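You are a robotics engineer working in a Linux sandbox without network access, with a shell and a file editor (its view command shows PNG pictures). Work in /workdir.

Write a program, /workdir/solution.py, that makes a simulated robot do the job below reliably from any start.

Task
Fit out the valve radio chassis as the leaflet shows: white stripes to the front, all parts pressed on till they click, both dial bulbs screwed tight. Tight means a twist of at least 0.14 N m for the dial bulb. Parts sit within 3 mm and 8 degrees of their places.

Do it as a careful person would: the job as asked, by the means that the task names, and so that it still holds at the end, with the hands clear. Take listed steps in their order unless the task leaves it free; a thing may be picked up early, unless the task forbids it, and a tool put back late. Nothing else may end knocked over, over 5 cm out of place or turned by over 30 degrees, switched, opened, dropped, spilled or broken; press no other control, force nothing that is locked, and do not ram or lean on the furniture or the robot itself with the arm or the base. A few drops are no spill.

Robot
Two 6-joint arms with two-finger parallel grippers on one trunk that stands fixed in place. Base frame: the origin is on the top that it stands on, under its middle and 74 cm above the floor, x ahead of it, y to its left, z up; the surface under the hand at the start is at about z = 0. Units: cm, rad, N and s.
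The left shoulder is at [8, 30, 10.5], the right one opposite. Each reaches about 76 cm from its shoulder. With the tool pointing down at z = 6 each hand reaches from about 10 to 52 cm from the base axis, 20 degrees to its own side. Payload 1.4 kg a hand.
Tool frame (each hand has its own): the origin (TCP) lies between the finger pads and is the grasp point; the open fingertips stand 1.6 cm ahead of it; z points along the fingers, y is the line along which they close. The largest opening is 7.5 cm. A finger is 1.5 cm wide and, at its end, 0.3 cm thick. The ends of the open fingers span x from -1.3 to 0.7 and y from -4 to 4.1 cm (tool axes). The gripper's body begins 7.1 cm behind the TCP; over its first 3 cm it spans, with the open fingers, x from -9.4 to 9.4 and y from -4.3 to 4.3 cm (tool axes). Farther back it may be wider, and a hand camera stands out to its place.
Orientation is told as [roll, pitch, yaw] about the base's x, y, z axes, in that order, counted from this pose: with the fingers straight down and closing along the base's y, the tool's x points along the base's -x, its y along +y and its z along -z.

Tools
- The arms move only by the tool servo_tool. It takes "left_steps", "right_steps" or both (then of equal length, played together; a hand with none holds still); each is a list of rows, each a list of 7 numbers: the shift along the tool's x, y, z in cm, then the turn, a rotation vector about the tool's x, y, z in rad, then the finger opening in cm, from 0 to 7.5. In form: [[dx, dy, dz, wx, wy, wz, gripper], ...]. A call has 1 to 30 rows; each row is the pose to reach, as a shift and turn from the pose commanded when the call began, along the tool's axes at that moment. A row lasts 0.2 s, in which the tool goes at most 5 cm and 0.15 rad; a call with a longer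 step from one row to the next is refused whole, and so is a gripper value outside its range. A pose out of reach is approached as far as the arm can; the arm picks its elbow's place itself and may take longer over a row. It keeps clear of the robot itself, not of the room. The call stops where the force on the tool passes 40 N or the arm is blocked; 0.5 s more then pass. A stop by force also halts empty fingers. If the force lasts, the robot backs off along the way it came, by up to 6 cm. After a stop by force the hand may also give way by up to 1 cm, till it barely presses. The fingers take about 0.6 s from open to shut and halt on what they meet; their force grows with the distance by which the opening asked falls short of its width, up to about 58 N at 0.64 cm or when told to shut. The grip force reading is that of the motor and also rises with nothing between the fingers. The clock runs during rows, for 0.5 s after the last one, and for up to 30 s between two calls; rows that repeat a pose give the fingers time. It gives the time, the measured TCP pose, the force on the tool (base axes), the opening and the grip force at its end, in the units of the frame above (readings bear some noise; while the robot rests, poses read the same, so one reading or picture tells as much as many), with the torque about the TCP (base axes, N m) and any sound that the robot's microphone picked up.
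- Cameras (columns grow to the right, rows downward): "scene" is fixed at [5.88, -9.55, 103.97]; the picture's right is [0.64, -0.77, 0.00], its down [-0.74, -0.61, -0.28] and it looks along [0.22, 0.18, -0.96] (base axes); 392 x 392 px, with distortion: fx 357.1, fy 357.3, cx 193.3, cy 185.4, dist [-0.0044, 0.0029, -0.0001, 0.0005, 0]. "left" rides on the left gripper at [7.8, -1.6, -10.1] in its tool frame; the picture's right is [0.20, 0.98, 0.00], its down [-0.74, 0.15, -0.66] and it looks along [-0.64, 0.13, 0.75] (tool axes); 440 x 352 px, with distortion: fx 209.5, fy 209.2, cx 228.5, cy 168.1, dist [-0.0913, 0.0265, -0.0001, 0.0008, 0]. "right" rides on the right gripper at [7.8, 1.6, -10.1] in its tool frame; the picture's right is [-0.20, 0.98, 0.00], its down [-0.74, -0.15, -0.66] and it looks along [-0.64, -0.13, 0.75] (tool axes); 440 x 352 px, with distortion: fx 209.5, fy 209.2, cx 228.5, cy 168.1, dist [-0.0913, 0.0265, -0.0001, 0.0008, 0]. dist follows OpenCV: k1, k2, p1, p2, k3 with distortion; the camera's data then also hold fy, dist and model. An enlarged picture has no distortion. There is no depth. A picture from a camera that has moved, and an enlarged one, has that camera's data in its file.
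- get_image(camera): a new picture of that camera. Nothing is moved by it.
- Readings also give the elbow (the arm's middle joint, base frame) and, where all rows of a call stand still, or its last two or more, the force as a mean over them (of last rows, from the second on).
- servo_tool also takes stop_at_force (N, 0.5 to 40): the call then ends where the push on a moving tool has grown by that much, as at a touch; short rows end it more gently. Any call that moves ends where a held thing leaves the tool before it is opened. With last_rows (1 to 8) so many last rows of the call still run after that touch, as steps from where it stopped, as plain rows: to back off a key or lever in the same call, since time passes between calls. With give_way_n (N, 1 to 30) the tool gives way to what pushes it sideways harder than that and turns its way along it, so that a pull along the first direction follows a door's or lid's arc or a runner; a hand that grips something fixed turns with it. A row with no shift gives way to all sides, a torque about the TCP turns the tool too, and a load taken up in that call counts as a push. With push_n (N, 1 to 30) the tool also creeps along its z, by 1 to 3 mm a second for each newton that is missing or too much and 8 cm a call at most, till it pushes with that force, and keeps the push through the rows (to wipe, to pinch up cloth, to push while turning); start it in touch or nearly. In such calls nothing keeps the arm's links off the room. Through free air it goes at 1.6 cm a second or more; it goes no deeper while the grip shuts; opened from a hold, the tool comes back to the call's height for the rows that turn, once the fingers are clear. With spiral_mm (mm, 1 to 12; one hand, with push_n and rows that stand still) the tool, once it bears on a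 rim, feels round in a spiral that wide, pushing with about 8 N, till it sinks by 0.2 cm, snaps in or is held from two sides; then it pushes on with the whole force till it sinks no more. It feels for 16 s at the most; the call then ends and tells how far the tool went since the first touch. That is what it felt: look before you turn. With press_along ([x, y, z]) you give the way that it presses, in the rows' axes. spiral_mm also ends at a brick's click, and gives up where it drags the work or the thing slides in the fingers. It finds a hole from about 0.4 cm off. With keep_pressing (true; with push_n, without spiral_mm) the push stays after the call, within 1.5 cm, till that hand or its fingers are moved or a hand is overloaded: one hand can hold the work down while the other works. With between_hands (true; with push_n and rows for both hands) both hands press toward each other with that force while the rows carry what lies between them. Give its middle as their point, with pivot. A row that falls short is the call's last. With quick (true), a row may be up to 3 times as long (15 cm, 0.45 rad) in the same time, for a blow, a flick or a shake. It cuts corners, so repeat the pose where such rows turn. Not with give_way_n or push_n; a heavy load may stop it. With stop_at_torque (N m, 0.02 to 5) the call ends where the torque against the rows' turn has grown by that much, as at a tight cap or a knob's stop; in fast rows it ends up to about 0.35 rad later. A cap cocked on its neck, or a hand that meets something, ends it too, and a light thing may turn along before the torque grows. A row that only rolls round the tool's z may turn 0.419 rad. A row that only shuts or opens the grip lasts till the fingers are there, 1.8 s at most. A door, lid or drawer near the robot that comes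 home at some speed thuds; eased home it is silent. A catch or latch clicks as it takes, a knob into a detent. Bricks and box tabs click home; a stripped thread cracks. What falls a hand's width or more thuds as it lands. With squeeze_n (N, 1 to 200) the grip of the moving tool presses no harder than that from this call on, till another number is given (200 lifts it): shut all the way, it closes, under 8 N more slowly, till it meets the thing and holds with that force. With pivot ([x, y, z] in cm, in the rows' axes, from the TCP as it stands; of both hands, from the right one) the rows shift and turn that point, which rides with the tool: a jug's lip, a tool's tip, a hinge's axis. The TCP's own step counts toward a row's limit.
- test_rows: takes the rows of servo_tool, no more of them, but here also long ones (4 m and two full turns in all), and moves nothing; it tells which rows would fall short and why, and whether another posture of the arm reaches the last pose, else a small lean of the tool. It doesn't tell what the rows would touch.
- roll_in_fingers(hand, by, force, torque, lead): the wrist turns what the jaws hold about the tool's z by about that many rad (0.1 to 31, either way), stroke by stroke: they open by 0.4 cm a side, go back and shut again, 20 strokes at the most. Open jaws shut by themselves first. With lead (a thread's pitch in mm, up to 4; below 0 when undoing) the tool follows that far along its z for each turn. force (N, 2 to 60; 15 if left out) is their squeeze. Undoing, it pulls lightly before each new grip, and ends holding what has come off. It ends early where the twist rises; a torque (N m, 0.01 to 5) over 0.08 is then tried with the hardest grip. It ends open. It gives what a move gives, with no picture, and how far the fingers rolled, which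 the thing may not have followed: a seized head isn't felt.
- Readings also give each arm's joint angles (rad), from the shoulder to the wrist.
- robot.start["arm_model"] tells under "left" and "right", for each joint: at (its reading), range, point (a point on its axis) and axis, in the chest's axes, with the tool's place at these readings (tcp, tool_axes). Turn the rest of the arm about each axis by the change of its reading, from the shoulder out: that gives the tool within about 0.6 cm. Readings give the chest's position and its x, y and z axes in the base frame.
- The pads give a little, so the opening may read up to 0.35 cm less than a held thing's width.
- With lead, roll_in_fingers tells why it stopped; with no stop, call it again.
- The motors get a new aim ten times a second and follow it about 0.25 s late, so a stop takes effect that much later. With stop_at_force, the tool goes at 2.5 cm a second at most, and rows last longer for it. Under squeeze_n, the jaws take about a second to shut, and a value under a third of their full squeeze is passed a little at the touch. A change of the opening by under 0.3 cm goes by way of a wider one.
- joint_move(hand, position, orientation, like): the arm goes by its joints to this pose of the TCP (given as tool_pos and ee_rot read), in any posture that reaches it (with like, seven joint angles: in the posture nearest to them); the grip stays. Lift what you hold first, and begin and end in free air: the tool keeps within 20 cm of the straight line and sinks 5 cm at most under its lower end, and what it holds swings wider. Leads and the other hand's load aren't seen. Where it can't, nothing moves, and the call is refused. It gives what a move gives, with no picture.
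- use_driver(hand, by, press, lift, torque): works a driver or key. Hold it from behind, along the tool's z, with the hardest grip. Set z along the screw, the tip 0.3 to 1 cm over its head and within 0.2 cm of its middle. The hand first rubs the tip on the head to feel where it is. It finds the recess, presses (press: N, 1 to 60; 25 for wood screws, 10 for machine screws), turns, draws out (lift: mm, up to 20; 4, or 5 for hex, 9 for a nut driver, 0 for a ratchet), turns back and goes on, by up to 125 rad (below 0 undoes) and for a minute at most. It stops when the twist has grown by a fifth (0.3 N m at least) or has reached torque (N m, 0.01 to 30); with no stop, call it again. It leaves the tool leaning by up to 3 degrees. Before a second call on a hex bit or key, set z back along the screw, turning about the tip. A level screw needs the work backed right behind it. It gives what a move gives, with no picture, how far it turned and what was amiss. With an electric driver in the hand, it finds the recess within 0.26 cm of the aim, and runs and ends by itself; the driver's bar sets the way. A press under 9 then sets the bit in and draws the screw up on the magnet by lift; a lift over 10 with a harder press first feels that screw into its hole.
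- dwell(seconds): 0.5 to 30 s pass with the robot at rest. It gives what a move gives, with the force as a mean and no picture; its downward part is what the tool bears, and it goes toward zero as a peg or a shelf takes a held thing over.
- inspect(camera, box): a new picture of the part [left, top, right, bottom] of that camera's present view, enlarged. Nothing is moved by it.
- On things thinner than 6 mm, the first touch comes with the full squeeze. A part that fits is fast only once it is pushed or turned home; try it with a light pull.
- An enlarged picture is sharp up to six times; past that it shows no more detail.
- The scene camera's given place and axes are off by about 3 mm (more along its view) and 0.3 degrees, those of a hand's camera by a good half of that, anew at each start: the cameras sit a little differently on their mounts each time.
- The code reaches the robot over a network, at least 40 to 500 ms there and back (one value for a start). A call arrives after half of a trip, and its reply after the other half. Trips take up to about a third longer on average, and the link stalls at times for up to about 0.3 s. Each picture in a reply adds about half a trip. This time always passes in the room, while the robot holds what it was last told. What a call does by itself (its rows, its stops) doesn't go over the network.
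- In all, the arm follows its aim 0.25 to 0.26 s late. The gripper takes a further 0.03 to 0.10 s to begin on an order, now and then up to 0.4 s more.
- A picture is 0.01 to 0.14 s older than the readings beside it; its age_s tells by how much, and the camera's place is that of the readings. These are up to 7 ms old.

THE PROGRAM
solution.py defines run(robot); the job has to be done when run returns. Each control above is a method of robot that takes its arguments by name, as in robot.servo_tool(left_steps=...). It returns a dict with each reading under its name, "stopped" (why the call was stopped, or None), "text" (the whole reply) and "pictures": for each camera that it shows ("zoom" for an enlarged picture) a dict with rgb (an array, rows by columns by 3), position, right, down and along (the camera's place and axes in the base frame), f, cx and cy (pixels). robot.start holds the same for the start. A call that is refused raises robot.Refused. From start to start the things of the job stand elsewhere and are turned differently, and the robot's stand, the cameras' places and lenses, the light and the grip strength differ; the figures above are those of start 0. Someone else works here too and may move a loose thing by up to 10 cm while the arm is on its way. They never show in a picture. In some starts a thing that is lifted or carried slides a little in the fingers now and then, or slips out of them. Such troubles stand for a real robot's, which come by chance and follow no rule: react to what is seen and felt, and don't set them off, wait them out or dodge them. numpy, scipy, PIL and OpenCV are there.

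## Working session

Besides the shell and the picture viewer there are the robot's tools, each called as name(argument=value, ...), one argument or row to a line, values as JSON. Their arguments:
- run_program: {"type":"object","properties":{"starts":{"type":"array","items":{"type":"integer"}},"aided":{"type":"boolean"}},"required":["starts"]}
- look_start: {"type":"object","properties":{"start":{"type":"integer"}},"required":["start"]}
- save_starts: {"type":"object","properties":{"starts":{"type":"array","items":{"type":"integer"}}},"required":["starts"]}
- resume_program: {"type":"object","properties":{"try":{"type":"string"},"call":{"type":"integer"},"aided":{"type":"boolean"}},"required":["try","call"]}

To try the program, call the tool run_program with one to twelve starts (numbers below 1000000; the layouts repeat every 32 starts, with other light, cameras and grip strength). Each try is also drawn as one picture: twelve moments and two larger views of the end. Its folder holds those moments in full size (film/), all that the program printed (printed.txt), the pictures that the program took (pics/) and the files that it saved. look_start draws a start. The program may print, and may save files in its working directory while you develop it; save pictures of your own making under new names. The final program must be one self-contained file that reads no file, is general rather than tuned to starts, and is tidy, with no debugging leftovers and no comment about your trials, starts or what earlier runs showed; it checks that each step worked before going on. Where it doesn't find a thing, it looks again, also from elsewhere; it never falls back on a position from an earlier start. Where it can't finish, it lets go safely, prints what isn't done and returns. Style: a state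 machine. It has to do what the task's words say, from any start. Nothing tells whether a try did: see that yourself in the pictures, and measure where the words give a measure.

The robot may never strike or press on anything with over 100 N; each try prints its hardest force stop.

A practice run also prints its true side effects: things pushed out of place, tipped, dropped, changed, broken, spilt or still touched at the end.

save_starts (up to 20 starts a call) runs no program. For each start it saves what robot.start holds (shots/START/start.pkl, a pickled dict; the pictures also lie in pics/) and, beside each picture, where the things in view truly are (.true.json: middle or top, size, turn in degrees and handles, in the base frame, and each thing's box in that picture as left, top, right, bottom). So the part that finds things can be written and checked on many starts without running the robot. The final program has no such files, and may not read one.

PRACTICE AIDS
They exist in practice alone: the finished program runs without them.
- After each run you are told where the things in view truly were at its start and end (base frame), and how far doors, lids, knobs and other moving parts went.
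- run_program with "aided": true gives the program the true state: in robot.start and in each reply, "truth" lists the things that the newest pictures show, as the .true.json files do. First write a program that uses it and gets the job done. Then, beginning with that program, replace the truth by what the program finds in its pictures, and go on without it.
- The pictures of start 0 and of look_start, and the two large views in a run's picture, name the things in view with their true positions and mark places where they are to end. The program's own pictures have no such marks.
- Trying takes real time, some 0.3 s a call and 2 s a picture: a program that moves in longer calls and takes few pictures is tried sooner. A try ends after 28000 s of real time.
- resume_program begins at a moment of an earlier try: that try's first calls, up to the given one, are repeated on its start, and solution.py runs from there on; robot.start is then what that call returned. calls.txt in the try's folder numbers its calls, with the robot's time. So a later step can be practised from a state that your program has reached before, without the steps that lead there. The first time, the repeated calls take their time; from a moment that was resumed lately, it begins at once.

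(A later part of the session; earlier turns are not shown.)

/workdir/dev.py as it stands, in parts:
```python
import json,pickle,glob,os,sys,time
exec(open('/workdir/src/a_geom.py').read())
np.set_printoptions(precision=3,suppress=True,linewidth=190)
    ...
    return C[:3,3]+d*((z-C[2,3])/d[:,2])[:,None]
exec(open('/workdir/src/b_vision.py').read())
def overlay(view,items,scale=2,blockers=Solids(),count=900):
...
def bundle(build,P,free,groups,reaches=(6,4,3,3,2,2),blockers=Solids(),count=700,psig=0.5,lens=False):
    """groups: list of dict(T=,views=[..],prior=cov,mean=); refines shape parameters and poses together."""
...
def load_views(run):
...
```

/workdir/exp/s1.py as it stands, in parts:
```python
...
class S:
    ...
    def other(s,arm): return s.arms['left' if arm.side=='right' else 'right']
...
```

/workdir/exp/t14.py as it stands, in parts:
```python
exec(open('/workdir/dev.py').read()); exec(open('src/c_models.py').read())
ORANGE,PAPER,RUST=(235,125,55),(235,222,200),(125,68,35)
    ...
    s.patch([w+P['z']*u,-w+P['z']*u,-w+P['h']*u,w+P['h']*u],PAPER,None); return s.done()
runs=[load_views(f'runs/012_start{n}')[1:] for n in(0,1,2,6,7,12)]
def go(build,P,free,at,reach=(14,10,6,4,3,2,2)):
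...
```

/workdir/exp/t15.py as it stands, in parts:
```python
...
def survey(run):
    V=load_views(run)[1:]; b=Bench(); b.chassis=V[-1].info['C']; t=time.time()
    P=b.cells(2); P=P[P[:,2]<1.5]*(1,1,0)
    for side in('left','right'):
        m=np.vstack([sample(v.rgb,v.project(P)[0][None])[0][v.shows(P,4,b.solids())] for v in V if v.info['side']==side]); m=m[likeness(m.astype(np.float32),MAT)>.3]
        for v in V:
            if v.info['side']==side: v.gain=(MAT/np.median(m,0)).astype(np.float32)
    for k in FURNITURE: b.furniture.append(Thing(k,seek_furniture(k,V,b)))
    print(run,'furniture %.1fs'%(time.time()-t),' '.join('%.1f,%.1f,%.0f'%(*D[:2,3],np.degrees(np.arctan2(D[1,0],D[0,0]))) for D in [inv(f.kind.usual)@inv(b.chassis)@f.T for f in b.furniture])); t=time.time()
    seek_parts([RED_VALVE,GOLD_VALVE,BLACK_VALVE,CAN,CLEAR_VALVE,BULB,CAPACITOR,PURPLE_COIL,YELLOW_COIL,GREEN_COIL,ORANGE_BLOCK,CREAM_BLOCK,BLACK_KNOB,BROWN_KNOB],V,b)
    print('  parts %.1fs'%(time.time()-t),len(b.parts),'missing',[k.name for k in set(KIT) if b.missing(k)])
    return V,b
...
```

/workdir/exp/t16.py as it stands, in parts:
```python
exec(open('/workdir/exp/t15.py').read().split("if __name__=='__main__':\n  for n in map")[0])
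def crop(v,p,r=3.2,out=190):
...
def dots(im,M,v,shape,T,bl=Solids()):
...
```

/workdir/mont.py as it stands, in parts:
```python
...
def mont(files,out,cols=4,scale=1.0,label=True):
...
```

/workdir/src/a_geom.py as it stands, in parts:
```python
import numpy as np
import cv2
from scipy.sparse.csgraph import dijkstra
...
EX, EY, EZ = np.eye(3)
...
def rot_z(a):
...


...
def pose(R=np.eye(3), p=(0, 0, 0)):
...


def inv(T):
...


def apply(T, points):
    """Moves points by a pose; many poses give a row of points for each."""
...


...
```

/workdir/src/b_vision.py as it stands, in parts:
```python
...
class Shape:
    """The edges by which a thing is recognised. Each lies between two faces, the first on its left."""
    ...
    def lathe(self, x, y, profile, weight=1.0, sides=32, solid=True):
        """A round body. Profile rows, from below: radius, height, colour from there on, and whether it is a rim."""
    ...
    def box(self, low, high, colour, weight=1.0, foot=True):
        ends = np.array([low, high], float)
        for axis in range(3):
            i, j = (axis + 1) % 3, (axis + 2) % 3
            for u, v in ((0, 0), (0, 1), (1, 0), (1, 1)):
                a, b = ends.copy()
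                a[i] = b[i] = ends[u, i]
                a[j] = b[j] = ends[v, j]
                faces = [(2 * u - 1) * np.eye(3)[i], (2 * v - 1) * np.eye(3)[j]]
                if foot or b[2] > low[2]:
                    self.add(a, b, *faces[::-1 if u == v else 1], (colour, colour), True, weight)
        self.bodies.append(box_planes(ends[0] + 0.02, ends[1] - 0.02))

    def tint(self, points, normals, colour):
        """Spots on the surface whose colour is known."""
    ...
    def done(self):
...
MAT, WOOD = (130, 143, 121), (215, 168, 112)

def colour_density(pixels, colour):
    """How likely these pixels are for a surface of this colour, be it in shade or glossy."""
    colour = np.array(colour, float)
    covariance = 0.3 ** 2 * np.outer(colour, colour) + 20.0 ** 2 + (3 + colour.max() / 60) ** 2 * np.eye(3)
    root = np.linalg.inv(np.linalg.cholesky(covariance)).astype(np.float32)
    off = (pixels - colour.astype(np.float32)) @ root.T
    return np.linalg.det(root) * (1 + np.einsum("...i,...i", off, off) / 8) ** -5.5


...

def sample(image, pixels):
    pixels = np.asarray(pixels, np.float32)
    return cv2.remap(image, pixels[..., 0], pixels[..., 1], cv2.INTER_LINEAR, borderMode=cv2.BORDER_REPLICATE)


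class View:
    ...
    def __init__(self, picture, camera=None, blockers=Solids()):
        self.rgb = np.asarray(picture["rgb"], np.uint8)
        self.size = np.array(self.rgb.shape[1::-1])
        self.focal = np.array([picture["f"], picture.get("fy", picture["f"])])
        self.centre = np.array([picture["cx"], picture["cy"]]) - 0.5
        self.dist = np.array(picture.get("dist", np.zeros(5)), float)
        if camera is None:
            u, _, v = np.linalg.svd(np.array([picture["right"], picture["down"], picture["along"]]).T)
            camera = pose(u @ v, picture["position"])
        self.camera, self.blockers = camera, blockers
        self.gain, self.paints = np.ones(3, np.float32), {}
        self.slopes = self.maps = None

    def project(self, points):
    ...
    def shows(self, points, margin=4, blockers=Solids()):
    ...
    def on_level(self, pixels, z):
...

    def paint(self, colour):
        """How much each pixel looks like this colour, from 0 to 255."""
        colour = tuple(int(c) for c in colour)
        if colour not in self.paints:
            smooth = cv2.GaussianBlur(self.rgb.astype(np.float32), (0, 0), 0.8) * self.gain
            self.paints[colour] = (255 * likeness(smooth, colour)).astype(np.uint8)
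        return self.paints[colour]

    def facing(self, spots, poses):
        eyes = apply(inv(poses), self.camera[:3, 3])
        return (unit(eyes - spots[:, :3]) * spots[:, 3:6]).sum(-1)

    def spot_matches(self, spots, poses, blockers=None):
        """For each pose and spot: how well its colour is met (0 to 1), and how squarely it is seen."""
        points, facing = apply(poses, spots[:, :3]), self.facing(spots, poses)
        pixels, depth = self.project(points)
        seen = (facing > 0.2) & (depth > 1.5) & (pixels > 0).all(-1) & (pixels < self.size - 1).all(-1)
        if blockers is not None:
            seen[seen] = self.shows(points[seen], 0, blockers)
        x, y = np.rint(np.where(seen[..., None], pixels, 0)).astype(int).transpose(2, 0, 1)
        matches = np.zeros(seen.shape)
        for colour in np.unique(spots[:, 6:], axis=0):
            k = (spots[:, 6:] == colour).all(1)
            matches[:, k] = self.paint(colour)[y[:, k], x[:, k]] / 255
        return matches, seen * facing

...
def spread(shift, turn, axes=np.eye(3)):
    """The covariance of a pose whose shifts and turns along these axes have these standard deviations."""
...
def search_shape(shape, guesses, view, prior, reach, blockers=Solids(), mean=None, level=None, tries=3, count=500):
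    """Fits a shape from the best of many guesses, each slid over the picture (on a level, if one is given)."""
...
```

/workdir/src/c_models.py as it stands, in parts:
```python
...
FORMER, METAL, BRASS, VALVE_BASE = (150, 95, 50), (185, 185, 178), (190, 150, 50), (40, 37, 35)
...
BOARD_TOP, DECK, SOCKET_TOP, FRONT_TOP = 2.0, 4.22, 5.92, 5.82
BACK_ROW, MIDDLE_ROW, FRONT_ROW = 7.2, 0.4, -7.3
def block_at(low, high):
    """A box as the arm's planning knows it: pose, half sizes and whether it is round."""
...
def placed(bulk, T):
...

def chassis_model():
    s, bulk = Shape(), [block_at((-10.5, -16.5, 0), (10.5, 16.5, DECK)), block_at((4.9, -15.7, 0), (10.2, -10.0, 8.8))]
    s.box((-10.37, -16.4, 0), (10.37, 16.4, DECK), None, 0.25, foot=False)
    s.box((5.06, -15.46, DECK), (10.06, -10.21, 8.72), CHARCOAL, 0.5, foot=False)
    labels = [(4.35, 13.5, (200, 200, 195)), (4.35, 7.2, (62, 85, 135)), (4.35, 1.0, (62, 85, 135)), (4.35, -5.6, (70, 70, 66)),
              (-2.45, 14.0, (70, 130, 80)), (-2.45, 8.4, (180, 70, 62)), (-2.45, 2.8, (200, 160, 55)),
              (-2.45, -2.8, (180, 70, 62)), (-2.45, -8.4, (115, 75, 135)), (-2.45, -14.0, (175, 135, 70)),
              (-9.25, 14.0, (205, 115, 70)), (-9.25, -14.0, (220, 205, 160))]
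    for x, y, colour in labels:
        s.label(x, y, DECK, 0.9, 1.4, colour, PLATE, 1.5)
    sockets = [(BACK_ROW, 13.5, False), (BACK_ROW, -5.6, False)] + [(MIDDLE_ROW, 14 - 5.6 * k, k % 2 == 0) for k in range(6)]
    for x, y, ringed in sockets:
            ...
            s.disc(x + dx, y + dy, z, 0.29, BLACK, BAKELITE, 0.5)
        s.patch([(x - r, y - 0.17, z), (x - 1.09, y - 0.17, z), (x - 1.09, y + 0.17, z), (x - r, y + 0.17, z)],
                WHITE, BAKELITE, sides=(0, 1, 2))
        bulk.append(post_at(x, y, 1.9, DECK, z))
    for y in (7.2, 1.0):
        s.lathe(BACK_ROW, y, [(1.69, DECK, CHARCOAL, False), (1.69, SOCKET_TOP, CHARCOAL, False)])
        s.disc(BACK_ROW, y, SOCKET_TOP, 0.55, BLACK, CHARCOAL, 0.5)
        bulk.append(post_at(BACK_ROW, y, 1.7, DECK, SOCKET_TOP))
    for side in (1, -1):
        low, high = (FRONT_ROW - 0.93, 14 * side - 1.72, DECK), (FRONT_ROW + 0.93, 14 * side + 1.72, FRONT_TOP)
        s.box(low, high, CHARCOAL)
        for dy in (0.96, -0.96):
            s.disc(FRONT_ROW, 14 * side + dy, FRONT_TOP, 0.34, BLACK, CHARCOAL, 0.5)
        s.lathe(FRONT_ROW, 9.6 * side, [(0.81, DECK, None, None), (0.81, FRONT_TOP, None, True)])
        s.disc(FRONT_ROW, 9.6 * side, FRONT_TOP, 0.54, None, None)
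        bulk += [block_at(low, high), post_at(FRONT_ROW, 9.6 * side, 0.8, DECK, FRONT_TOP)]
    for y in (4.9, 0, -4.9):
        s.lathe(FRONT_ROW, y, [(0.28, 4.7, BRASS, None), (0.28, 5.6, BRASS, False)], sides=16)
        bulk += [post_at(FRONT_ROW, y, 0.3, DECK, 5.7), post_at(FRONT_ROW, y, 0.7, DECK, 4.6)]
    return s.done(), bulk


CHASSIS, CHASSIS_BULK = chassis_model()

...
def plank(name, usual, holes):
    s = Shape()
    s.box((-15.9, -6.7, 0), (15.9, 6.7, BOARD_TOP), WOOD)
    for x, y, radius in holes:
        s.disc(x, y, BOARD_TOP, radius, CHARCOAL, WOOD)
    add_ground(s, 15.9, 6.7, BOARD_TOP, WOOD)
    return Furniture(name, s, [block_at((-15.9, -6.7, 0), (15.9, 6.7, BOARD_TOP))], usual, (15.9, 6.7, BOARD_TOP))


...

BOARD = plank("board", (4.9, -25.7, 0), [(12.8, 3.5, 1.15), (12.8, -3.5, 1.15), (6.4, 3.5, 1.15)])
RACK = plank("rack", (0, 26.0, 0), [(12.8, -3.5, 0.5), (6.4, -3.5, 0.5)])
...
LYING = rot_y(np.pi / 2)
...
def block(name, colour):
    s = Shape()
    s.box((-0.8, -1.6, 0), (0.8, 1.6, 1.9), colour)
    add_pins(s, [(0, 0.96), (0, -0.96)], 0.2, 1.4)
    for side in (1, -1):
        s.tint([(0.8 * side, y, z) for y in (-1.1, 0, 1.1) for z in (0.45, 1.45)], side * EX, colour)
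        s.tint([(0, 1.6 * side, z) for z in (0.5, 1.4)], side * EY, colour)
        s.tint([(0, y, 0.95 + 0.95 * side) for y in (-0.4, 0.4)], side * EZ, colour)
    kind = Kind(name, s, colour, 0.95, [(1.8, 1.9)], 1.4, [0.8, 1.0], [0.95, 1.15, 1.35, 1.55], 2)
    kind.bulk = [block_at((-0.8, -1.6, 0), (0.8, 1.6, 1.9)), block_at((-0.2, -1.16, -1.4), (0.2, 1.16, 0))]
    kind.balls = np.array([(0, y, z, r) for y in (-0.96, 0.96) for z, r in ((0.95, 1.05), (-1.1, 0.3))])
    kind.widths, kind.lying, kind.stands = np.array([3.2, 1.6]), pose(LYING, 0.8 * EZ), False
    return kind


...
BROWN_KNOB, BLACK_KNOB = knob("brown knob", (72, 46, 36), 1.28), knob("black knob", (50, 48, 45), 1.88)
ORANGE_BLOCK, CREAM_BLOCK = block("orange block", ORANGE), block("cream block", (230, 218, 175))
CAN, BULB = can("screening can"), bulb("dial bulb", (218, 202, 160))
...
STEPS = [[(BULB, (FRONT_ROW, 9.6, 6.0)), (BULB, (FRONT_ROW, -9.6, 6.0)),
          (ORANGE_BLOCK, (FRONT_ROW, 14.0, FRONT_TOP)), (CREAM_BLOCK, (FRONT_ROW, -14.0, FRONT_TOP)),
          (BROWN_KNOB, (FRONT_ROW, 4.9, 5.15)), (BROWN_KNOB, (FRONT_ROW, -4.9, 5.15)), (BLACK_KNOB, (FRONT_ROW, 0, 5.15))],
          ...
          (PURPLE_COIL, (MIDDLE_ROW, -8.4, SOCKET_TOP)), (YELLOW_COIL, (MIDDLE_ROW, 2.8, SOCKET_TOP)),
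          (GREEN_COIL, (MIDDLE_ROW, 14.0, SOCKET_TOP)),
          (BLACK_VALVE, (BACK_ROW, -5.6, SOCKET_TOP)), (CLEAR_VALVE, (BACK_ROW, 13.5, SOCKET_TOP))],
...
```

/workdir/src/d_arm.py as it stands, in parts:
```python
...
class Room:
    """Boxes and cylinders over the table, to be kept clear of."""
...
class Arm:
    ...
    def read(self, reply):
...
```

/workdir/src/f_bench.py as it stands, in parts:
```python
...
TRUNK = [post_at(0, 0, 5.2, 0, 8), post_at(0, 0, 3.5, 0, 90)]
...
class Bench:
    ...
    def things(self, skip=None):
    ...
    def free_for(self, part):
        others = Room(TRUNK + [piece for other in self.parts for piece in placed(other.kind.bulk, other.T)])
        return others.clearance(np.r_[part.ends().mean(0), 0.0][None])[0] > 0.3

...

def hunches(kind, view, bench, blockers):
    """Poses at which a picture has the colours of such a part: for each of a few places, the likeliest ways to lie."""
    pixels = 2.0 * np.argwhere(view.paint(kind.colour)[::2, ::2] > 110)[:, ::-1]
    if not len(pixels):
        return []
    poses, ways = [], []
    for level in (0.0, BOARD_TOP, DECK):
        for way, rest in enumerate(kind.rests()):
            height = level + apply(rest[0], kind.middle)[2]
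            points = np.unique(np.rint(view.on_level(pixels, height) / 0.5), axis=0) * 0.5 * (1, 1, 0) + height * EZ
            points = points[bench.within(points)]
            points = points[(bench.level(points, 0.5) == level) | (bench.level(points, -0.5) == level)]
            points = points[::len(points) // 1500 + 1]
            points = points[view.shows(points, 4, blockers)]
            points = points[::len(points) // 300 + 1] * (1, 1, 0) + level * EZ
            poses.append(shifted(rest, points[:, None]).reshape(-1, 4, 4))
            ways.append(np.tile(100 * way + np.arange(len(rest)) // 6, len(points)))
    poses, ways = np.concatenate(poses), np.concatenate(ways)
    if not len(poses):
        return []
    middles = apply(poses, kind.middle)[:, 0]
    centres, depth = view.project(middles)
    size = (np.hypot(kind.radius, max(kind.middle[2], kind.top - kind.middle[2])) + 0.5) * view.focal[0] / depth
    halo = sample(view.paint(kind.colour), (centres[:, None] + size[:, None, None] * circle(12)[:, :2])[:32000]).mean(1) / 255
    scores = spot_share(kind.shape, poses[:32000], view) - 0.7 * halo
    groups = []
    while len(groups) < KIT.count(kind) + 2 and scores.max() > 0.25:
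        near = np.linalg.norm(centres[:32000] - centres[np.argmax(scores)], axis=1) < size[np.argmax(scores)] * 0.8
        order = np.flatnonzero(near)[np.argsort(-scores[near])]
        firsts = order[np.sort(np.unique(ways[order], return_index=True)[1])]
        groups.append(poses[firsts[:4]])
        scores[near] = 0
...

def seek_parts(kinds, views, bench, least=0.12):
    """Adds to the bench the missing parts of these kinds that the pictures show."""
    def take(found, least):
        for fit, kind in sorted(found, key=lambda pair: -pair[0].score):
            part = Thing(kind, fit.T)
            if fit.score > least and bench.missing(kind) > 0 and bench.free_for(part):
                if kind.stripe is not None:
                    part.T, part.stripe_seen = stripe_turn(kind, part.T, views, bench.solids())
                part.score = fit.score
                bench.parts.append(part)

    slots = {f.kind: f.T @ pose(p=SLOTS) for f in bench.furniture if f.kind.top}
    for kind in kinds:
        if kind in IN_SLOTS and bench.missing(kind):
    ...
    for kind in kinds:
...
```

View /workdir/tmp/m.png

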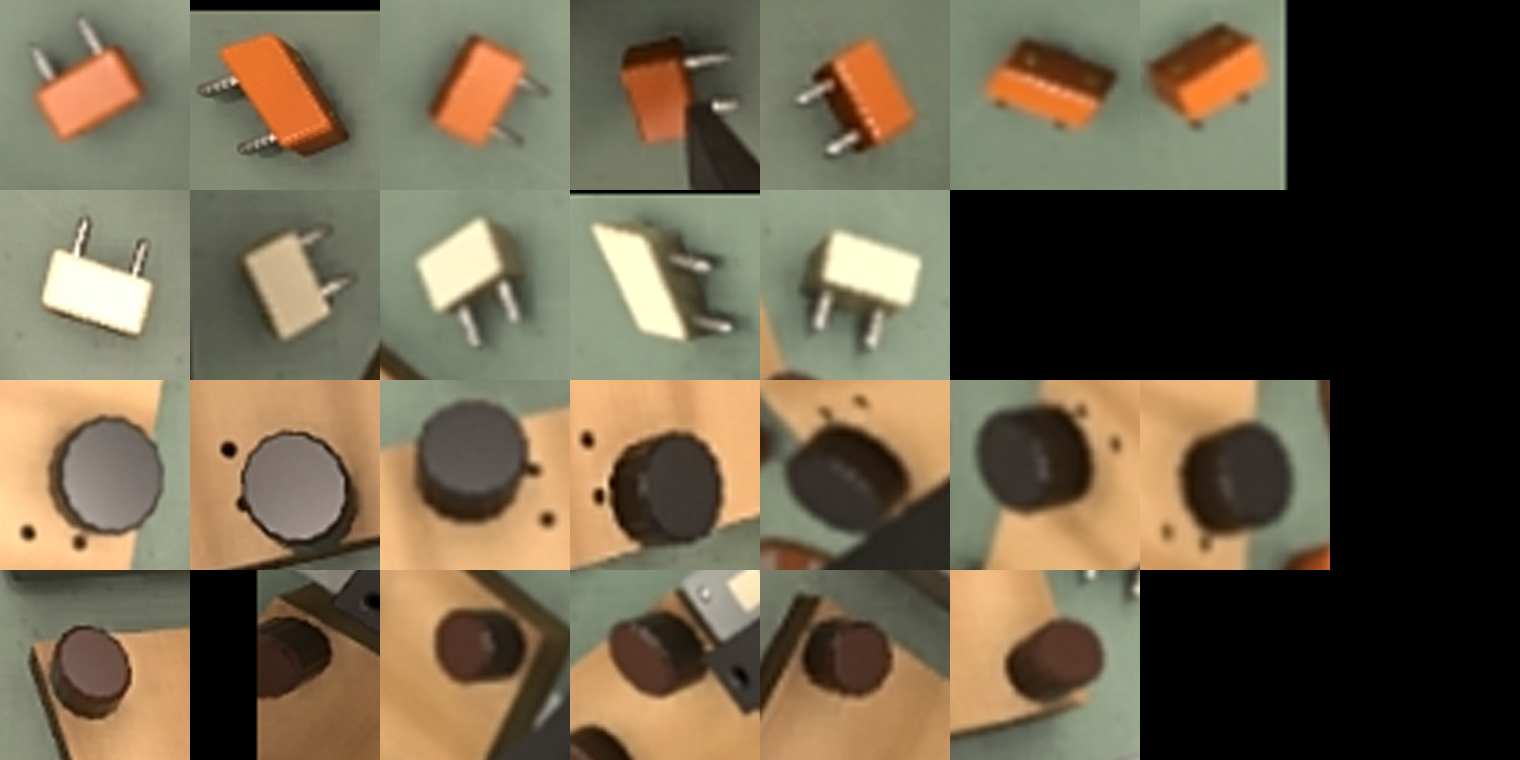

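```bash
cd /workdir && python3 - <<'EOF'
s=open('src/b_vision.py').read()
old=s[s.index('def colour_density'):s.index('def sample(image')]
new='''PALETTE = np.stack(np.meshgrid(*[np.arange(1.5, 256, 4, dtype=np.float32)] * 3, indexing="ij"), -1).reshape(-1, 3)


def colour_density(colour):
    """How likely each shade of the palette is on a surface of this colour: in shadow, in the light, or glossy."""
    colour, density = np.array(colour, float), 0.0
    for share, light, gloss in ((0.35, 0.5, 0), (0.45, 0.95, 0), (0.2, 0.85, 50)):
        mean = np.minimum(light * colour + gloss, 248)
        covariance = 0.16 ** 2 * np.outer(colour, colour) + (9 + 0.5 * gloss) ** 2 + (2.5 + mean.max() / 50) ** 2 * np.eye(3)
        root = np.linalg.inv(np.linalg.cholesky(covariance)).astype(np.float32)
        off = (PALETTE - mean.astype(np.float32)) @ root.T
        density = density + share * np.linalg.det(root) * (1 + np.einsum("ij,ij->i", off, off) / 8) ** -5.5
    return density


GROUNDS = {colour: colour_density(colour) for colour in (MAT, WOOD)}


@lru_cache(None)
def likeness(colour):
    """For each shade of the palette: how much it speaks for this colour rather than for the ground, from 0 to 1."""
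    own = colour_density(colour)
    return (own / (own + 6e-6 + 0.5 * sum(density for other, density in GROUNDS.items() if other != colour))).astype(np.float32)


def shades(pixels):
    r, g, b = np.moveaxis(np.minimum(pixels, 255).astype(np.int32) >> 2, -1, 0)
    return r << 12 | g << 6 | b


'''
s=s.replace(old,new)
old=s[s.index('    def paint(self'):s.index('    def facing(self')]
new='''    def paint(self, colour, where=slice(None)):
        """How much the pixels look like this colour."""
        if self.shades is None:
            self.shades = shades(cv2.GaussianBlur(self.rgb.astype(np.float32), (0, 0), 0.8) * self.gain)
        return likeness(tuple(int(c) for c in colour))[self.shades[where]]

'''
s=s.replace(old,new)
s=s.replace("matches[:, k] = self.paint(colour)[y[:, k], x[:, k]] / 255","matches[:, k] = self.paint(colour, (y[:, k], x[:, k]))")
s=s.replace('''        self.gain, self.paints = np.ones(3, np.float32), {}
        self.slopes = self.maps = None
''','''        self.gain = np.ones(3, np.float32)
        self.slopes = self.maps = self.shades = None
''')
open('src/b_vision.py','w').write(s)
s=open('src/a_geom.py').read()
s=s.replace('import numpy as np\n','from functools import lru_cache\n\nimport numpy as np\n')
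open('src/a_geom.py','w').write(s)
s=open('src/f_bench.py').read()
s=s.replace("view.paint(kind.colour)[::2, ::2] > 110","view.paint(kind.colour)[::2, ::2] > 0.45").replace("[:32000]).mean(1) / 255","[:32000]).mean(1)")
open('src/f_bench.py','w').write(s)
s=open('exp/t15.py').read()
s=s.replace("m[likeness(m.astype(np.float32),MAT)>.3]","m[likeness(MAT)[shades(m)]>.3]")
open('exp/t15.py','w').write(s)
EOF
cat > exp/t17.py <<'EOF'
exec(open('/workdir/exp/t16.py').read().rsplit("if __name__",1)[0])
def blk(P,colour=ORANGE):
    s=Shape(); s.box((-P['a'],-P['b'],0),(P['a'],P['b'],P['h']),colour)
    for y in (-P['p'],P['p']): s.lathe(0,y,[(P['pr']-.08,-P['pl'],None,False),(P['pr'],.15-P['pl'],None,None),(P['pr'],0,None,None)],sides=16)
    return s.done()
def knb(P,colour=(50,48,45)):
    s=Shape(); s.lathe(0,0,[(P['r'],0,colour,False),(P['r'],P['h']-P['c'],colour,False),(P['r']-P['c'],P['h'],colour,True)]); return s.done()
V=load_views('runs/012_start7')[1:]; C=V[-1].info['C']; ims=[]
o=V[3].on_level([((1220-1188)/.9,25/.9)],.8)[0]; c=V[6].on_level([((486-396)/.9,(393-317)/.9)],.8)[0]
for p,col in((o,ORANGE),(c,(230,218,175))):
    P=dict(a=.7,b=1.5,h=1.7,p=.96,pr=.17,pl=1.4); S=blk(P,col); G=[]
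    vs=sorted([v for v in V if v.shows(np.array([p]),8)[0]],key=lambda v:np.linalg.norm(v.camera[:3,3]-p))[:8]
    gs=[pose(rot_z(a),p*(1,1,0))@pose(LYING,(-.9,0,.7)) for a in np.arange(24)*np.pi/12]
    T=search_shape(S,gs,vs[0],spread([1,1,.05],[.005,.005,.3]),10,level=.7).T
    for v in vs:
        f=search_shape(S,[T],v,spread([.5,.5,.1],[.005,.005,.05]),5,mean=T); G.append(dict(T=f.T,mean=T,prior=spread([.5,.5,.1],[.005,.005,.05]),views=[v]))
    P=bundle(lambda P:blk(P,col),P,list(P),G,(3,3,2,2,2),count=200,psig=.3); row=[]
    for g in G: im,M=crop(g['views'][0],p); dots(im,M,g['views'][0],blk(P,col),g['T']); row.append(im)
    ims+=row+[row[0]*0]*(8-len(row)); print([round(g['score'],2) for g in G])
for p,r in((apply(C,(7,-30,2)),1.88),(apply(C,(-9.5,-20.5,2)),1.28)):
    P=dict(r=r,h=1.9,c=.1); G=[]; T=pose(p=p); row=[]
    for v in sorted([v for v in V if v.shows(np.array([p]),8)[0]],key=lambda v:np.linalg.norm(v.camera[:3,3]-p))[:8]:
        pr=spread([.7,.7,.1],.005); G.append(dict(T=search_shape(knb(P),[T],v,pr,8,mean=T).T,mean=T,prior=pr,views=[v]))
    P=bundle(knb,P,list(P),G,(3,3,2,2,2),count=200,psig=.3)
    for g in G: im,M=crop(g['views'][0],p); dots(im,M,g['views'][0],knb(P),g['T']); row.append(im)
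    ims+=row+[row[0]*0]*(8-len(row)); print([round(g['score'],2) for g in G])
mont(ims,'tmp/m.png',8,1)
EOF
python3 exp/t17.py
```

```text
score 0.249 a=0.743(11.0) b=1.554(7.7) h=1.848(16.5) p=0.949(3.9) pr=0.201(4.0) pl=1.456(17.0) []
[np.float64(0.32), np.float64(0.29), np.float64(0.24), np.float64(0.34), np.float64(0.39), np.float64(0.01), np.float64(0.14)]
score 0.396 a=0.713(6.2) b=1.616(6.4) h=1.707(17.3) p=0.958(3.8) pr=0.179(3.7) pl=1.361(14.8) []
[np.float64(0.29), np.float64(0.32), np.float64(0.44), np.float64(0.48), np.float64(0.44)]
score 0.744 r=1.868(2.9) h=1.796(10.1) c=0.103(3.7) []
[np.float64(0.76), np.float64(0.69), np.float64(0.78), np.float64(0.77), np.float64(0.72), np.float64(0.75), np.float64(0.74)]
score 0.761 r=1.255(3.0) h=1.670(9.3) c=0.009(4.2) []
[np.float64(0.71), np.float64(0.73), np.float64(0.78), np.float64(0.77), np.float64(0.77), np.float64(0.8)]
```

View /workdir/tmp/m.png

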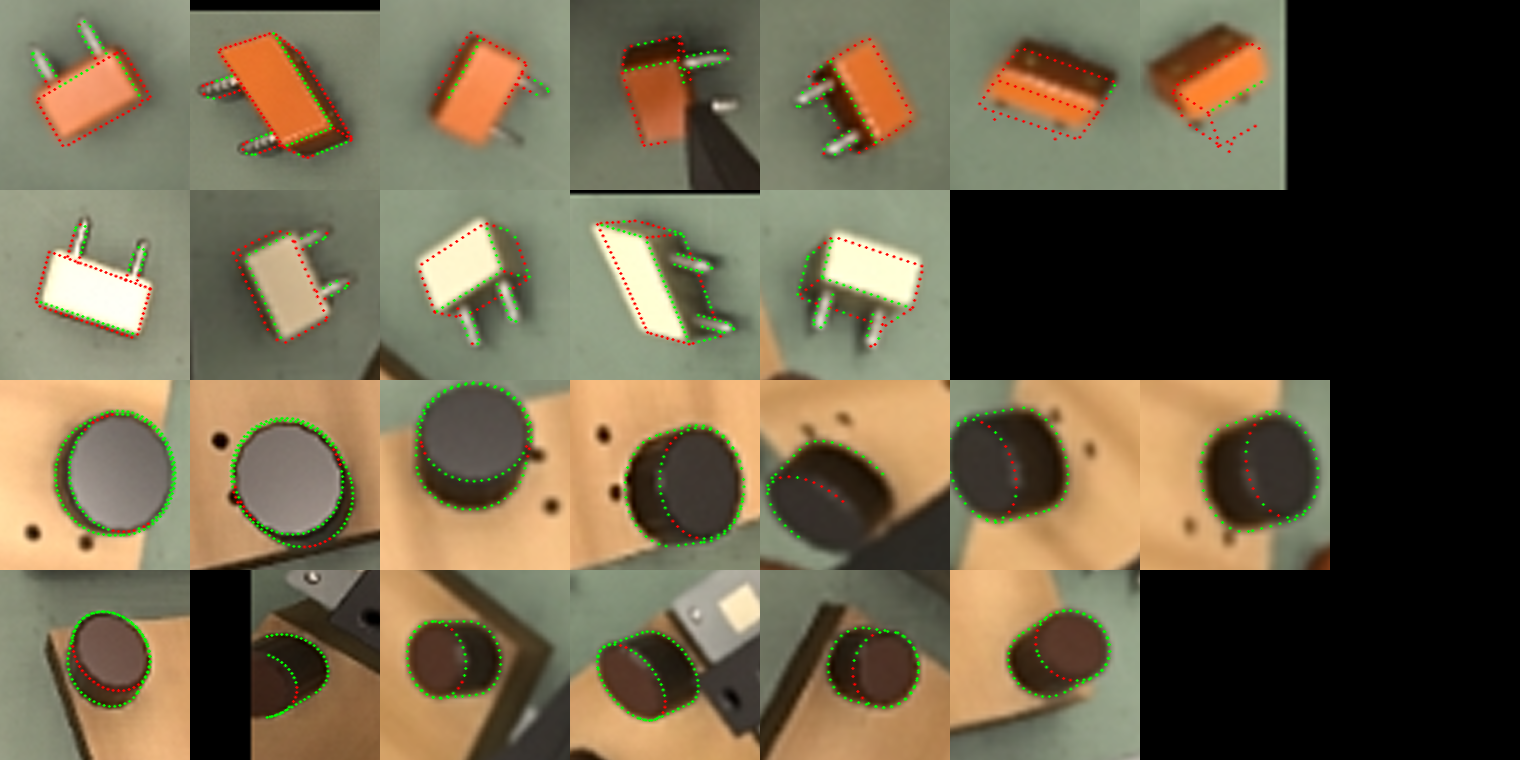

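```bash
cd /workdir && sed -i 's/faces\[::-1 if u == v else 1\]/faces[::1 if u == v else -1]/' src/b_vision.py && python3 exp/t17.py | sed 's/np.float64//g' && python3 exp/t14.py | grep -A6 "r=1" | head -7 && cat > exp/t18.py <<'EOF'
exec(open('/workdir/dev.py').read()); src=open('src/c_models.py').read(); exec(src)
body=src[src.index('def chassis_model'):src.index('CHASSIS, CHASSIS_BULK')]
body=body.replace('def chassis_model():','def ch(P):').replace('s.box((5.06, -15.46, DECK), (10.06, -10.21, 8.72)',"s.box((P['x0'], P['y0'], DECK), (P['x1'], P['y1'], P['zt'])").replace('FRONT_ROW - 0.93, 14 * side - 1.72',"FRONT_ROW - P['a'], 14 * side - P['b']").replace('FRONT_ROW + 0.93, 14 * side + 1.72, FRONT_TOP',"FRONT_ROW + P['a'], 14 * side + P['b'], P['ft']").replace('dy in (0.96, -0.96)',"dy in (P['p'], -P['p'])").replace('FRONT_TOP, 0.34',"P['ft'], P['hr']").replace('s.box((-10.37, -16.4, 0), (10.37, 16.4, DECK)',"s.box((-P['A'], -P['B'], 0), (P['A'], P['B'], DECK)").replace('return s.done(), bulk','return s.done()')
exec(body)
G=[]
for n in(0,1,2,6,7,12):
    for v in load_views(f'runs/012_start{n}')[1:7]:
        if v.info['score']>.4: C=v.info['C']; G.append(dict(T=C,mean=C,prior=spread(.5,.02),views=[v]))
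P=dict(x0=5.06,y0=-15.46,x1=10.06,y1=-10.21,zt=8.72,a=.93,b=1.72,ft=5.82,p=.96,hr=.34,A=10.37,B=16.4)
bundle(ch,P,list(P),G,(3,3,2,2),psig=.3)
EOF
python3 exp/t18.py
```

```text
score 0.563 a=0.668(5.5) b=1.552(2.9) h=1.895(5.1) p=0.954(3.7) pr=0.147(3.4) pl=1.413(18.9) []
[(0.66), (0.56), (0.5), (0.59), (0.6), (0.63), (0.39)]
score 0.611 a=0.586(10.6) b=1.565(3.4) h=1.897(5.7) p=0.959(3.5) pr=0.184(3.4) pl=1.437(14.1) []
[(0.72), (0.59), (0.6), (0.57), (0.57)]
score 0.744 r=1.868(2.9) h=1.796(10.1) c=0.103(3.7) []
[(0.76), (0.69), (0.78), (0.77), (0.72), (0.75), (0.74)]
score 0.761 r=1.255(3.0) h=1.670(9.3) c=0.009(4.2) []
[(0.71), (0.73), (0.78), (0.77), (0.77), (0.8)]
score 0.415 a=15.836(1.9) b=6.582(1.0) h=1.930(1.7) r=1.179(2.3) []
    [  5.054 -25.586] 0.0 0.45
    [  4.297 -26.558] 2.4 0.31
    [  5.127 -25.621] -0.2 0.38
    [  5.022 -25.651] -0.0 0.42
    [  4.9   -25.618] -0.1 0.45
    [  5.028 -25.55 ] 0.4 0.47
score 0.710 x0=5.042(2.9) y0=-15.830(4.6) x1=9.752(5.0) y1=-10.149(2.6) zt=8.769(4.2) a=0.996(0.8) b=1.797(1.3) ft=5.945(2.7) p=0.948(2.7) hr=0.322(1.9) A=10.388(1.3) B=16.410(1.7) []
```

```bash
cd /workdir && python3 - <<'EOF'
s=open('src/c_models.py').read()
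s=s.replace('s.box((5.06, -15.46, DECK), (10.06, -10.21, 8.72)','s.box((5.04, -15.83, DECK), (9.76, -10.15, 8.77)').replace('block_at((4.9, -15.7, 0), (10.2, -10.0, 8.8))','block_at((4.9, -16.0, 0), (10.0, -10.0, 8.85))')
s=s.replace('(FRONT_ROW - 0.93, 14 * side - 1.72, DECK), (FRONT_ROW + 0.93, 14 * side + 1.72, FRONT_TOP)','(FRONT_ROW - 1.0, 14 * side - 1.8, DECK), (FRONT_ROW + 1.0, 14 * side + 1.8, SOCKET_TOP)')
s=s.replace('14 * side + dy, FRONT_TOP, 0.34','14 * side + dy, SOCKET_TOP, 0.32').replace('(0.96, -0.96)','(0.95, -0.95)').replace('14.0, FRONT_TOP)','14.0, SOCKET_TOP)')
s=s.replace('FRONT_TOP','HOLDER_TOP')
s=s.replace('s.box((-0.8, -1.6, 0), (0.8, 1.6, 1.9), colour)','s.box((-0.67, -1.56, 0), (0.67, 1.56, 1.9), colour)').replace('[(0, 0.96), (0, -0.96)], 0.2, 1.4','[(0, 0.95), (0, -0.95)], 0.18, 1.45').replace('(0.8 * side, y, z)','(0.7 * side, y, z)').replace('pose(LYING, 0.8 * EZ)','pose(LYING, 0.72 * EZ)')
s=s.replace('''    for side in (1, -1):
        s.tint([(0.7''','''    s.tint([(0, y, z) for y in (0.95, -0.95) for z in (-0.6, -1.1)], EX, METAL)
    s.tint([(0, y, z) for y in (0.95, -0.95) for z in (-0.6, -1.1)], -EX, METAL)
    for side in (1, -1):
        s.tint([(0.7''')
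s=s.replace('s.box((-15.9, -6.7, 0), (15.9, 6.7, BOARD_TOP), WOOD)','s.box((-15.88, -6.62, 0), (15.88, 6.62, BOARD_TOP - 0.04), WOOD)').replace('[block_at((-15.9, -6.7, 0), (15.9, 6.7, BOARD_TOP))], usual, (15.9, 6.7','[block_at((-16, -6.7, 0), (16, 6.7, BOARD_TOP))], usual, (16, 6.7').replace('(4.9, -25.7, 0)','(5.0, -25.6, 0)')
s=s.replace('block("cream block", (230, 218, 175))','block("cream block", (240, 230, 190))')
open('src/c_models.py','w').write(s)
s=open('src/f_bench.py').read()
s=s.replace('''        others = Room(TRUNK + [piece for other in self.parts for piece in placed(other.kind.bulk, other.T)])
        return others''','''        others = Room(TRUNK + placed(CHASSIS_BULK, self.chassis) + [piece for other in self.things() for piece in placed(other.kind.bulk, other.T)])
        return others''')
s=s.replace('def hunches(kind, view, bench, blockers):','def hunches(kind, view, bench, blockers, levels):').replace('for level in (0.0, BOARD_TOP, DECK):','for level in levels:').replace('hunches(kind, view, bench, blockers):\n                m','hunches(kind, view, bench, blockers, levels):\n                m').replace('def seek_parts(kinds, views, bench, least=0.12):','def seek_parts(kinds, views, bench, levels=(0.0, BOARD_TOP), least=0.12):')
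open('src/f_bench.py','w').write(s)
EOF
python3 - <<'EOF'
exec(open('/workdir/dev.py').read()); src=open('src/c_models.py').read(); exec(src)
body=src[src.index('def chassis_model'):src.index('CHASSIS, CHASSIS_BULK')]
body=body.replace('def chassis_model():','def ch(P):').replace('HOLDER_TOP',"P['ht']").replace('(0.81,',"(P['hr'],").replace('0.54',"P['hi']").replace('(0.28,',"(P['sr'],").replace('5.6, BRASS',"P['st'], BRASS").replace('(1.69,',"(P['cr'],").replace('0.55,',"P['ci'],").replace('return s.done(), bulk','return s.done()')
exec(body)
G=[]
for n in(0,1,2,6,7,12):
    for v in load_views(f'runs/012_start{n}')[1:7]:
        if v.info['score']>.4: C=v.info['C']; G.append(dict(T=C,mean=C,prior=spread(.5,.02),views=[v]))
P=dict(ht=5.82,hr=.81,hi=.54,sr=.28,st=5.6,cr=1.69,ci=.55)
bundle(ch,P,list(P),G,(3,3,2,2),psig=.3)
EOF
python3 exp/t15.py 7 0 & python3 exp/t15.py 12 2 > tmp/o2.txt; wait; cat tmp/o2.txt
```

```text
score 0.715 ht=5.807(2.7) hr=0.836(1.0) hi=0.492(1.3) sr=0.270(1.8) st=5.593(8.6) cr=1.669(0.8) ci=0.463(2.9) []
runs/012_start7 furniture 9.1s -0.3,-1.1,-1 -0.3,-0.5,-0 -0.0,-0.0,0 -0.1,-0.1,-0 -0.0,0.1,1 0.1,-0.3,1
     capacitor 15 0.32 0.30 0.05 0.04 0.04
     purple coil 3 0.30 0.01 0.00
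     yellow coil 10 0.21 0.21 0.06 0.04 0.02
     green coil 3 0.32 0.32 0.13
     orange block 25 0.36 0.12 0.05 0.04 0.04
     cream block 47 0.25 0.19 0.19 0.15 0.15
     black knob 40 0.18 0.18 0.17 0.16 0.16
     brown knob 51 0.50 0.38 0.36 0.27 0.24
  parts 91.4s 20 missing []
  red valv 0.41 e0.3 y-1; red valv 0.32 at 23,42,5.7; gold val 0.25 e0.2 y-9; black va 0.39 e0.2 y30?; screenin 0.42 at 17,42,5.6; screenin 0.41 e0.2; screenin 0.17 e0.2; clear va 0.28 e0.2 y-3; dial bul 0.21 e0.1; dial bul 0.19 e0.1; capacito 0.32 e0.1; capacito 0.30 e0.2; purple c 0.30 e0.4 y4; yellow c 0.21 e0.4 y-2; green co 0.32 e0.1; orange b 0.36 at 12,8,0.7; cream bl 0.25 at 15,-13,0.7; black kn 0.18 at 37,-19,3.9; brown kn 0.50 e0.1; brown kn 0.27 e0.3 WAY
runs/012_start0 furniture 7.3s 0.1,0.0,-0 -0.4,0.0,0 -0.1,-0.0,0 -0.5,-0.8,2 0.0,0.2,-0 0.0,0.2,-5
     capacitor 11 0.33 0.33 0.33 0.06 0.05
     purple coil 7 0.25 0.07 0.05 0.04 0.04
     yellow coil 8 0.30 0.04 0.04 0.03 0.02
     green coil 3 0.25 0.25 0.00
     orange block 18 0.36 0.34 0.07 0.06 0.05
     cream block 45 0.25 0.12 0.12 0.11 0.09
     black knob 46 0.40 0.33 0.25 0.20 0.19
     brown knob 49 0.46 0.46 0.35 0.33 0.19
  parts 86.7s 20 missing []
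  red valv 0.45 e0.1 y35; red valv 0.27 at 23,40,5.7; gold val 0.23 e0.1 y0; black va 0.44 e0.1 y42; screenin 0.42 e0.2; screenin 0.40 e0.0; screenin 0.38 at 16,40,5.6; clear va 0.32 e0.1 y5; dial bul 0.32 e0.1; dial bul 0.17 e0.1; capacito 0.33 e0.0; capacito 0.33 e0.1; purple c 0.25 e0.1 y-5; yellow c 0.30 e0.1 y0; green co 0.25 e0.1 y-3; orange b 0.36 at 28,-21,0.7; cream bl 0.25 at 11,-8,0.7; black kn 0.40 at 41,-17,2.9; brown kn 0.46 e0.2; brown kn 0.33 e0.4 WAY
runs/012_start12 furniture 8.9s -0.0,-0.1,-0 -0.2,-0.1,-0 -0.2,0.1,-0 5.0,-0.5,-0 -0.2,0.1,-0 -0.2,0.0,-0
     capacitor 15 0.32 0.13 0.06 0.04 0.04
     purple coil 7 0.27 0.27 0.17 0.03 0.02
     yellow coil 14 0.29 0.29 0.24 0.22 0.21
     green coil 4 0.21 0.21 0.04 0.00
     orange block 13 0.31 0.06 0.04 0.03 0.02
     cream block 47 0.34 0.17 0.13 0.10 0.09
     black knob 46 0.26 0.22 0.17 0.17 0.15
     brown knob 51 0.32 0.27 0.24 0.20 0.19
  parts 88.5s 20 missing []
  red valv 0.41 e0.1 y30; red valv 0.38 e0.3 y-4; gold val 0.24 e0.1 y-16; black va 0.32 e0.1 y5; screenin 0.40 e0.1; screenin 0.36 e0.1; screenin 0.26 e0.8; clear va 0.32 e0.1 y1; dial bul 0.30 e0.1; dial bul 0.25 e0.0; capacito 0.32 e0.1; capacito 0.13 e2.3; purple c 0.27 e0.2 y0; yellow c 0.29 e0.1 y1; green co 0.21 e0.3 y-1; orange b 0.31 at 48,6,0.7; cream bl 0.34 at 12,-11,0.7; black kn 0.22 at 32,54,1.9; brown kn 0.32 at 23,-11,3.3; brown kn 0.27 at 43,-5,3.3
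runs/012_start2 furniture 7.5s 0.1,0.1,-0 0.0,-0.5,2 0.2,-0.1,-1 5.2,0.3,1 0.0,-0.2,0 0.0,-0.4,0
     capacitor 16 0.35 0.27 0.11 0.07 0.05
     purple coil 7 0.14 0.02 0.02 0.02 0.01
     yellow coil 12 0.27 0.02 0.02 0.01 0.01
     green coil 8 0.26 0.04 0.03 0.03 0.01
     orange block 23 0.32 0.08 0.04 0.03 0.03
     cream block 46 0.29 0.14 0.13 0.12 0.11
     black knob 49 0.18 0.15 0.14 0.13 0.12
     brown knob 42 0.57 0.55 0.25 0.24 0.18
  parts 91.1s 20 missing []
  red valv 0.33 e0.1 y15; red valv 0.32 e0.1 y2; gold val 0.28 e0.2 y30?; black va 0.36 e0.1 y50?; screenin 0.44 e0.1; screenin 0.41 e0.1; screenin 0.37 e0.1; clear va 0.29 e0.1 y4; dial bul 0.30 e0.2; dial bul 0.19 e0.4; capacito 0.35 e0.1; capacito 0.27 e0.3; purple c 0.14 e1.5 y-17; yellow c 0.27 e0.1 y0; green co 0.26 e0.2 y-9; orange b 0.32 at 56,14,0.7; cream bl 0.29 at 16,24,0.7; black kn 0.18 at 8,21,1.9; brown kn 0.57 at 24,15,2.9; brown kn 0.55 at 35,19,2.9
```

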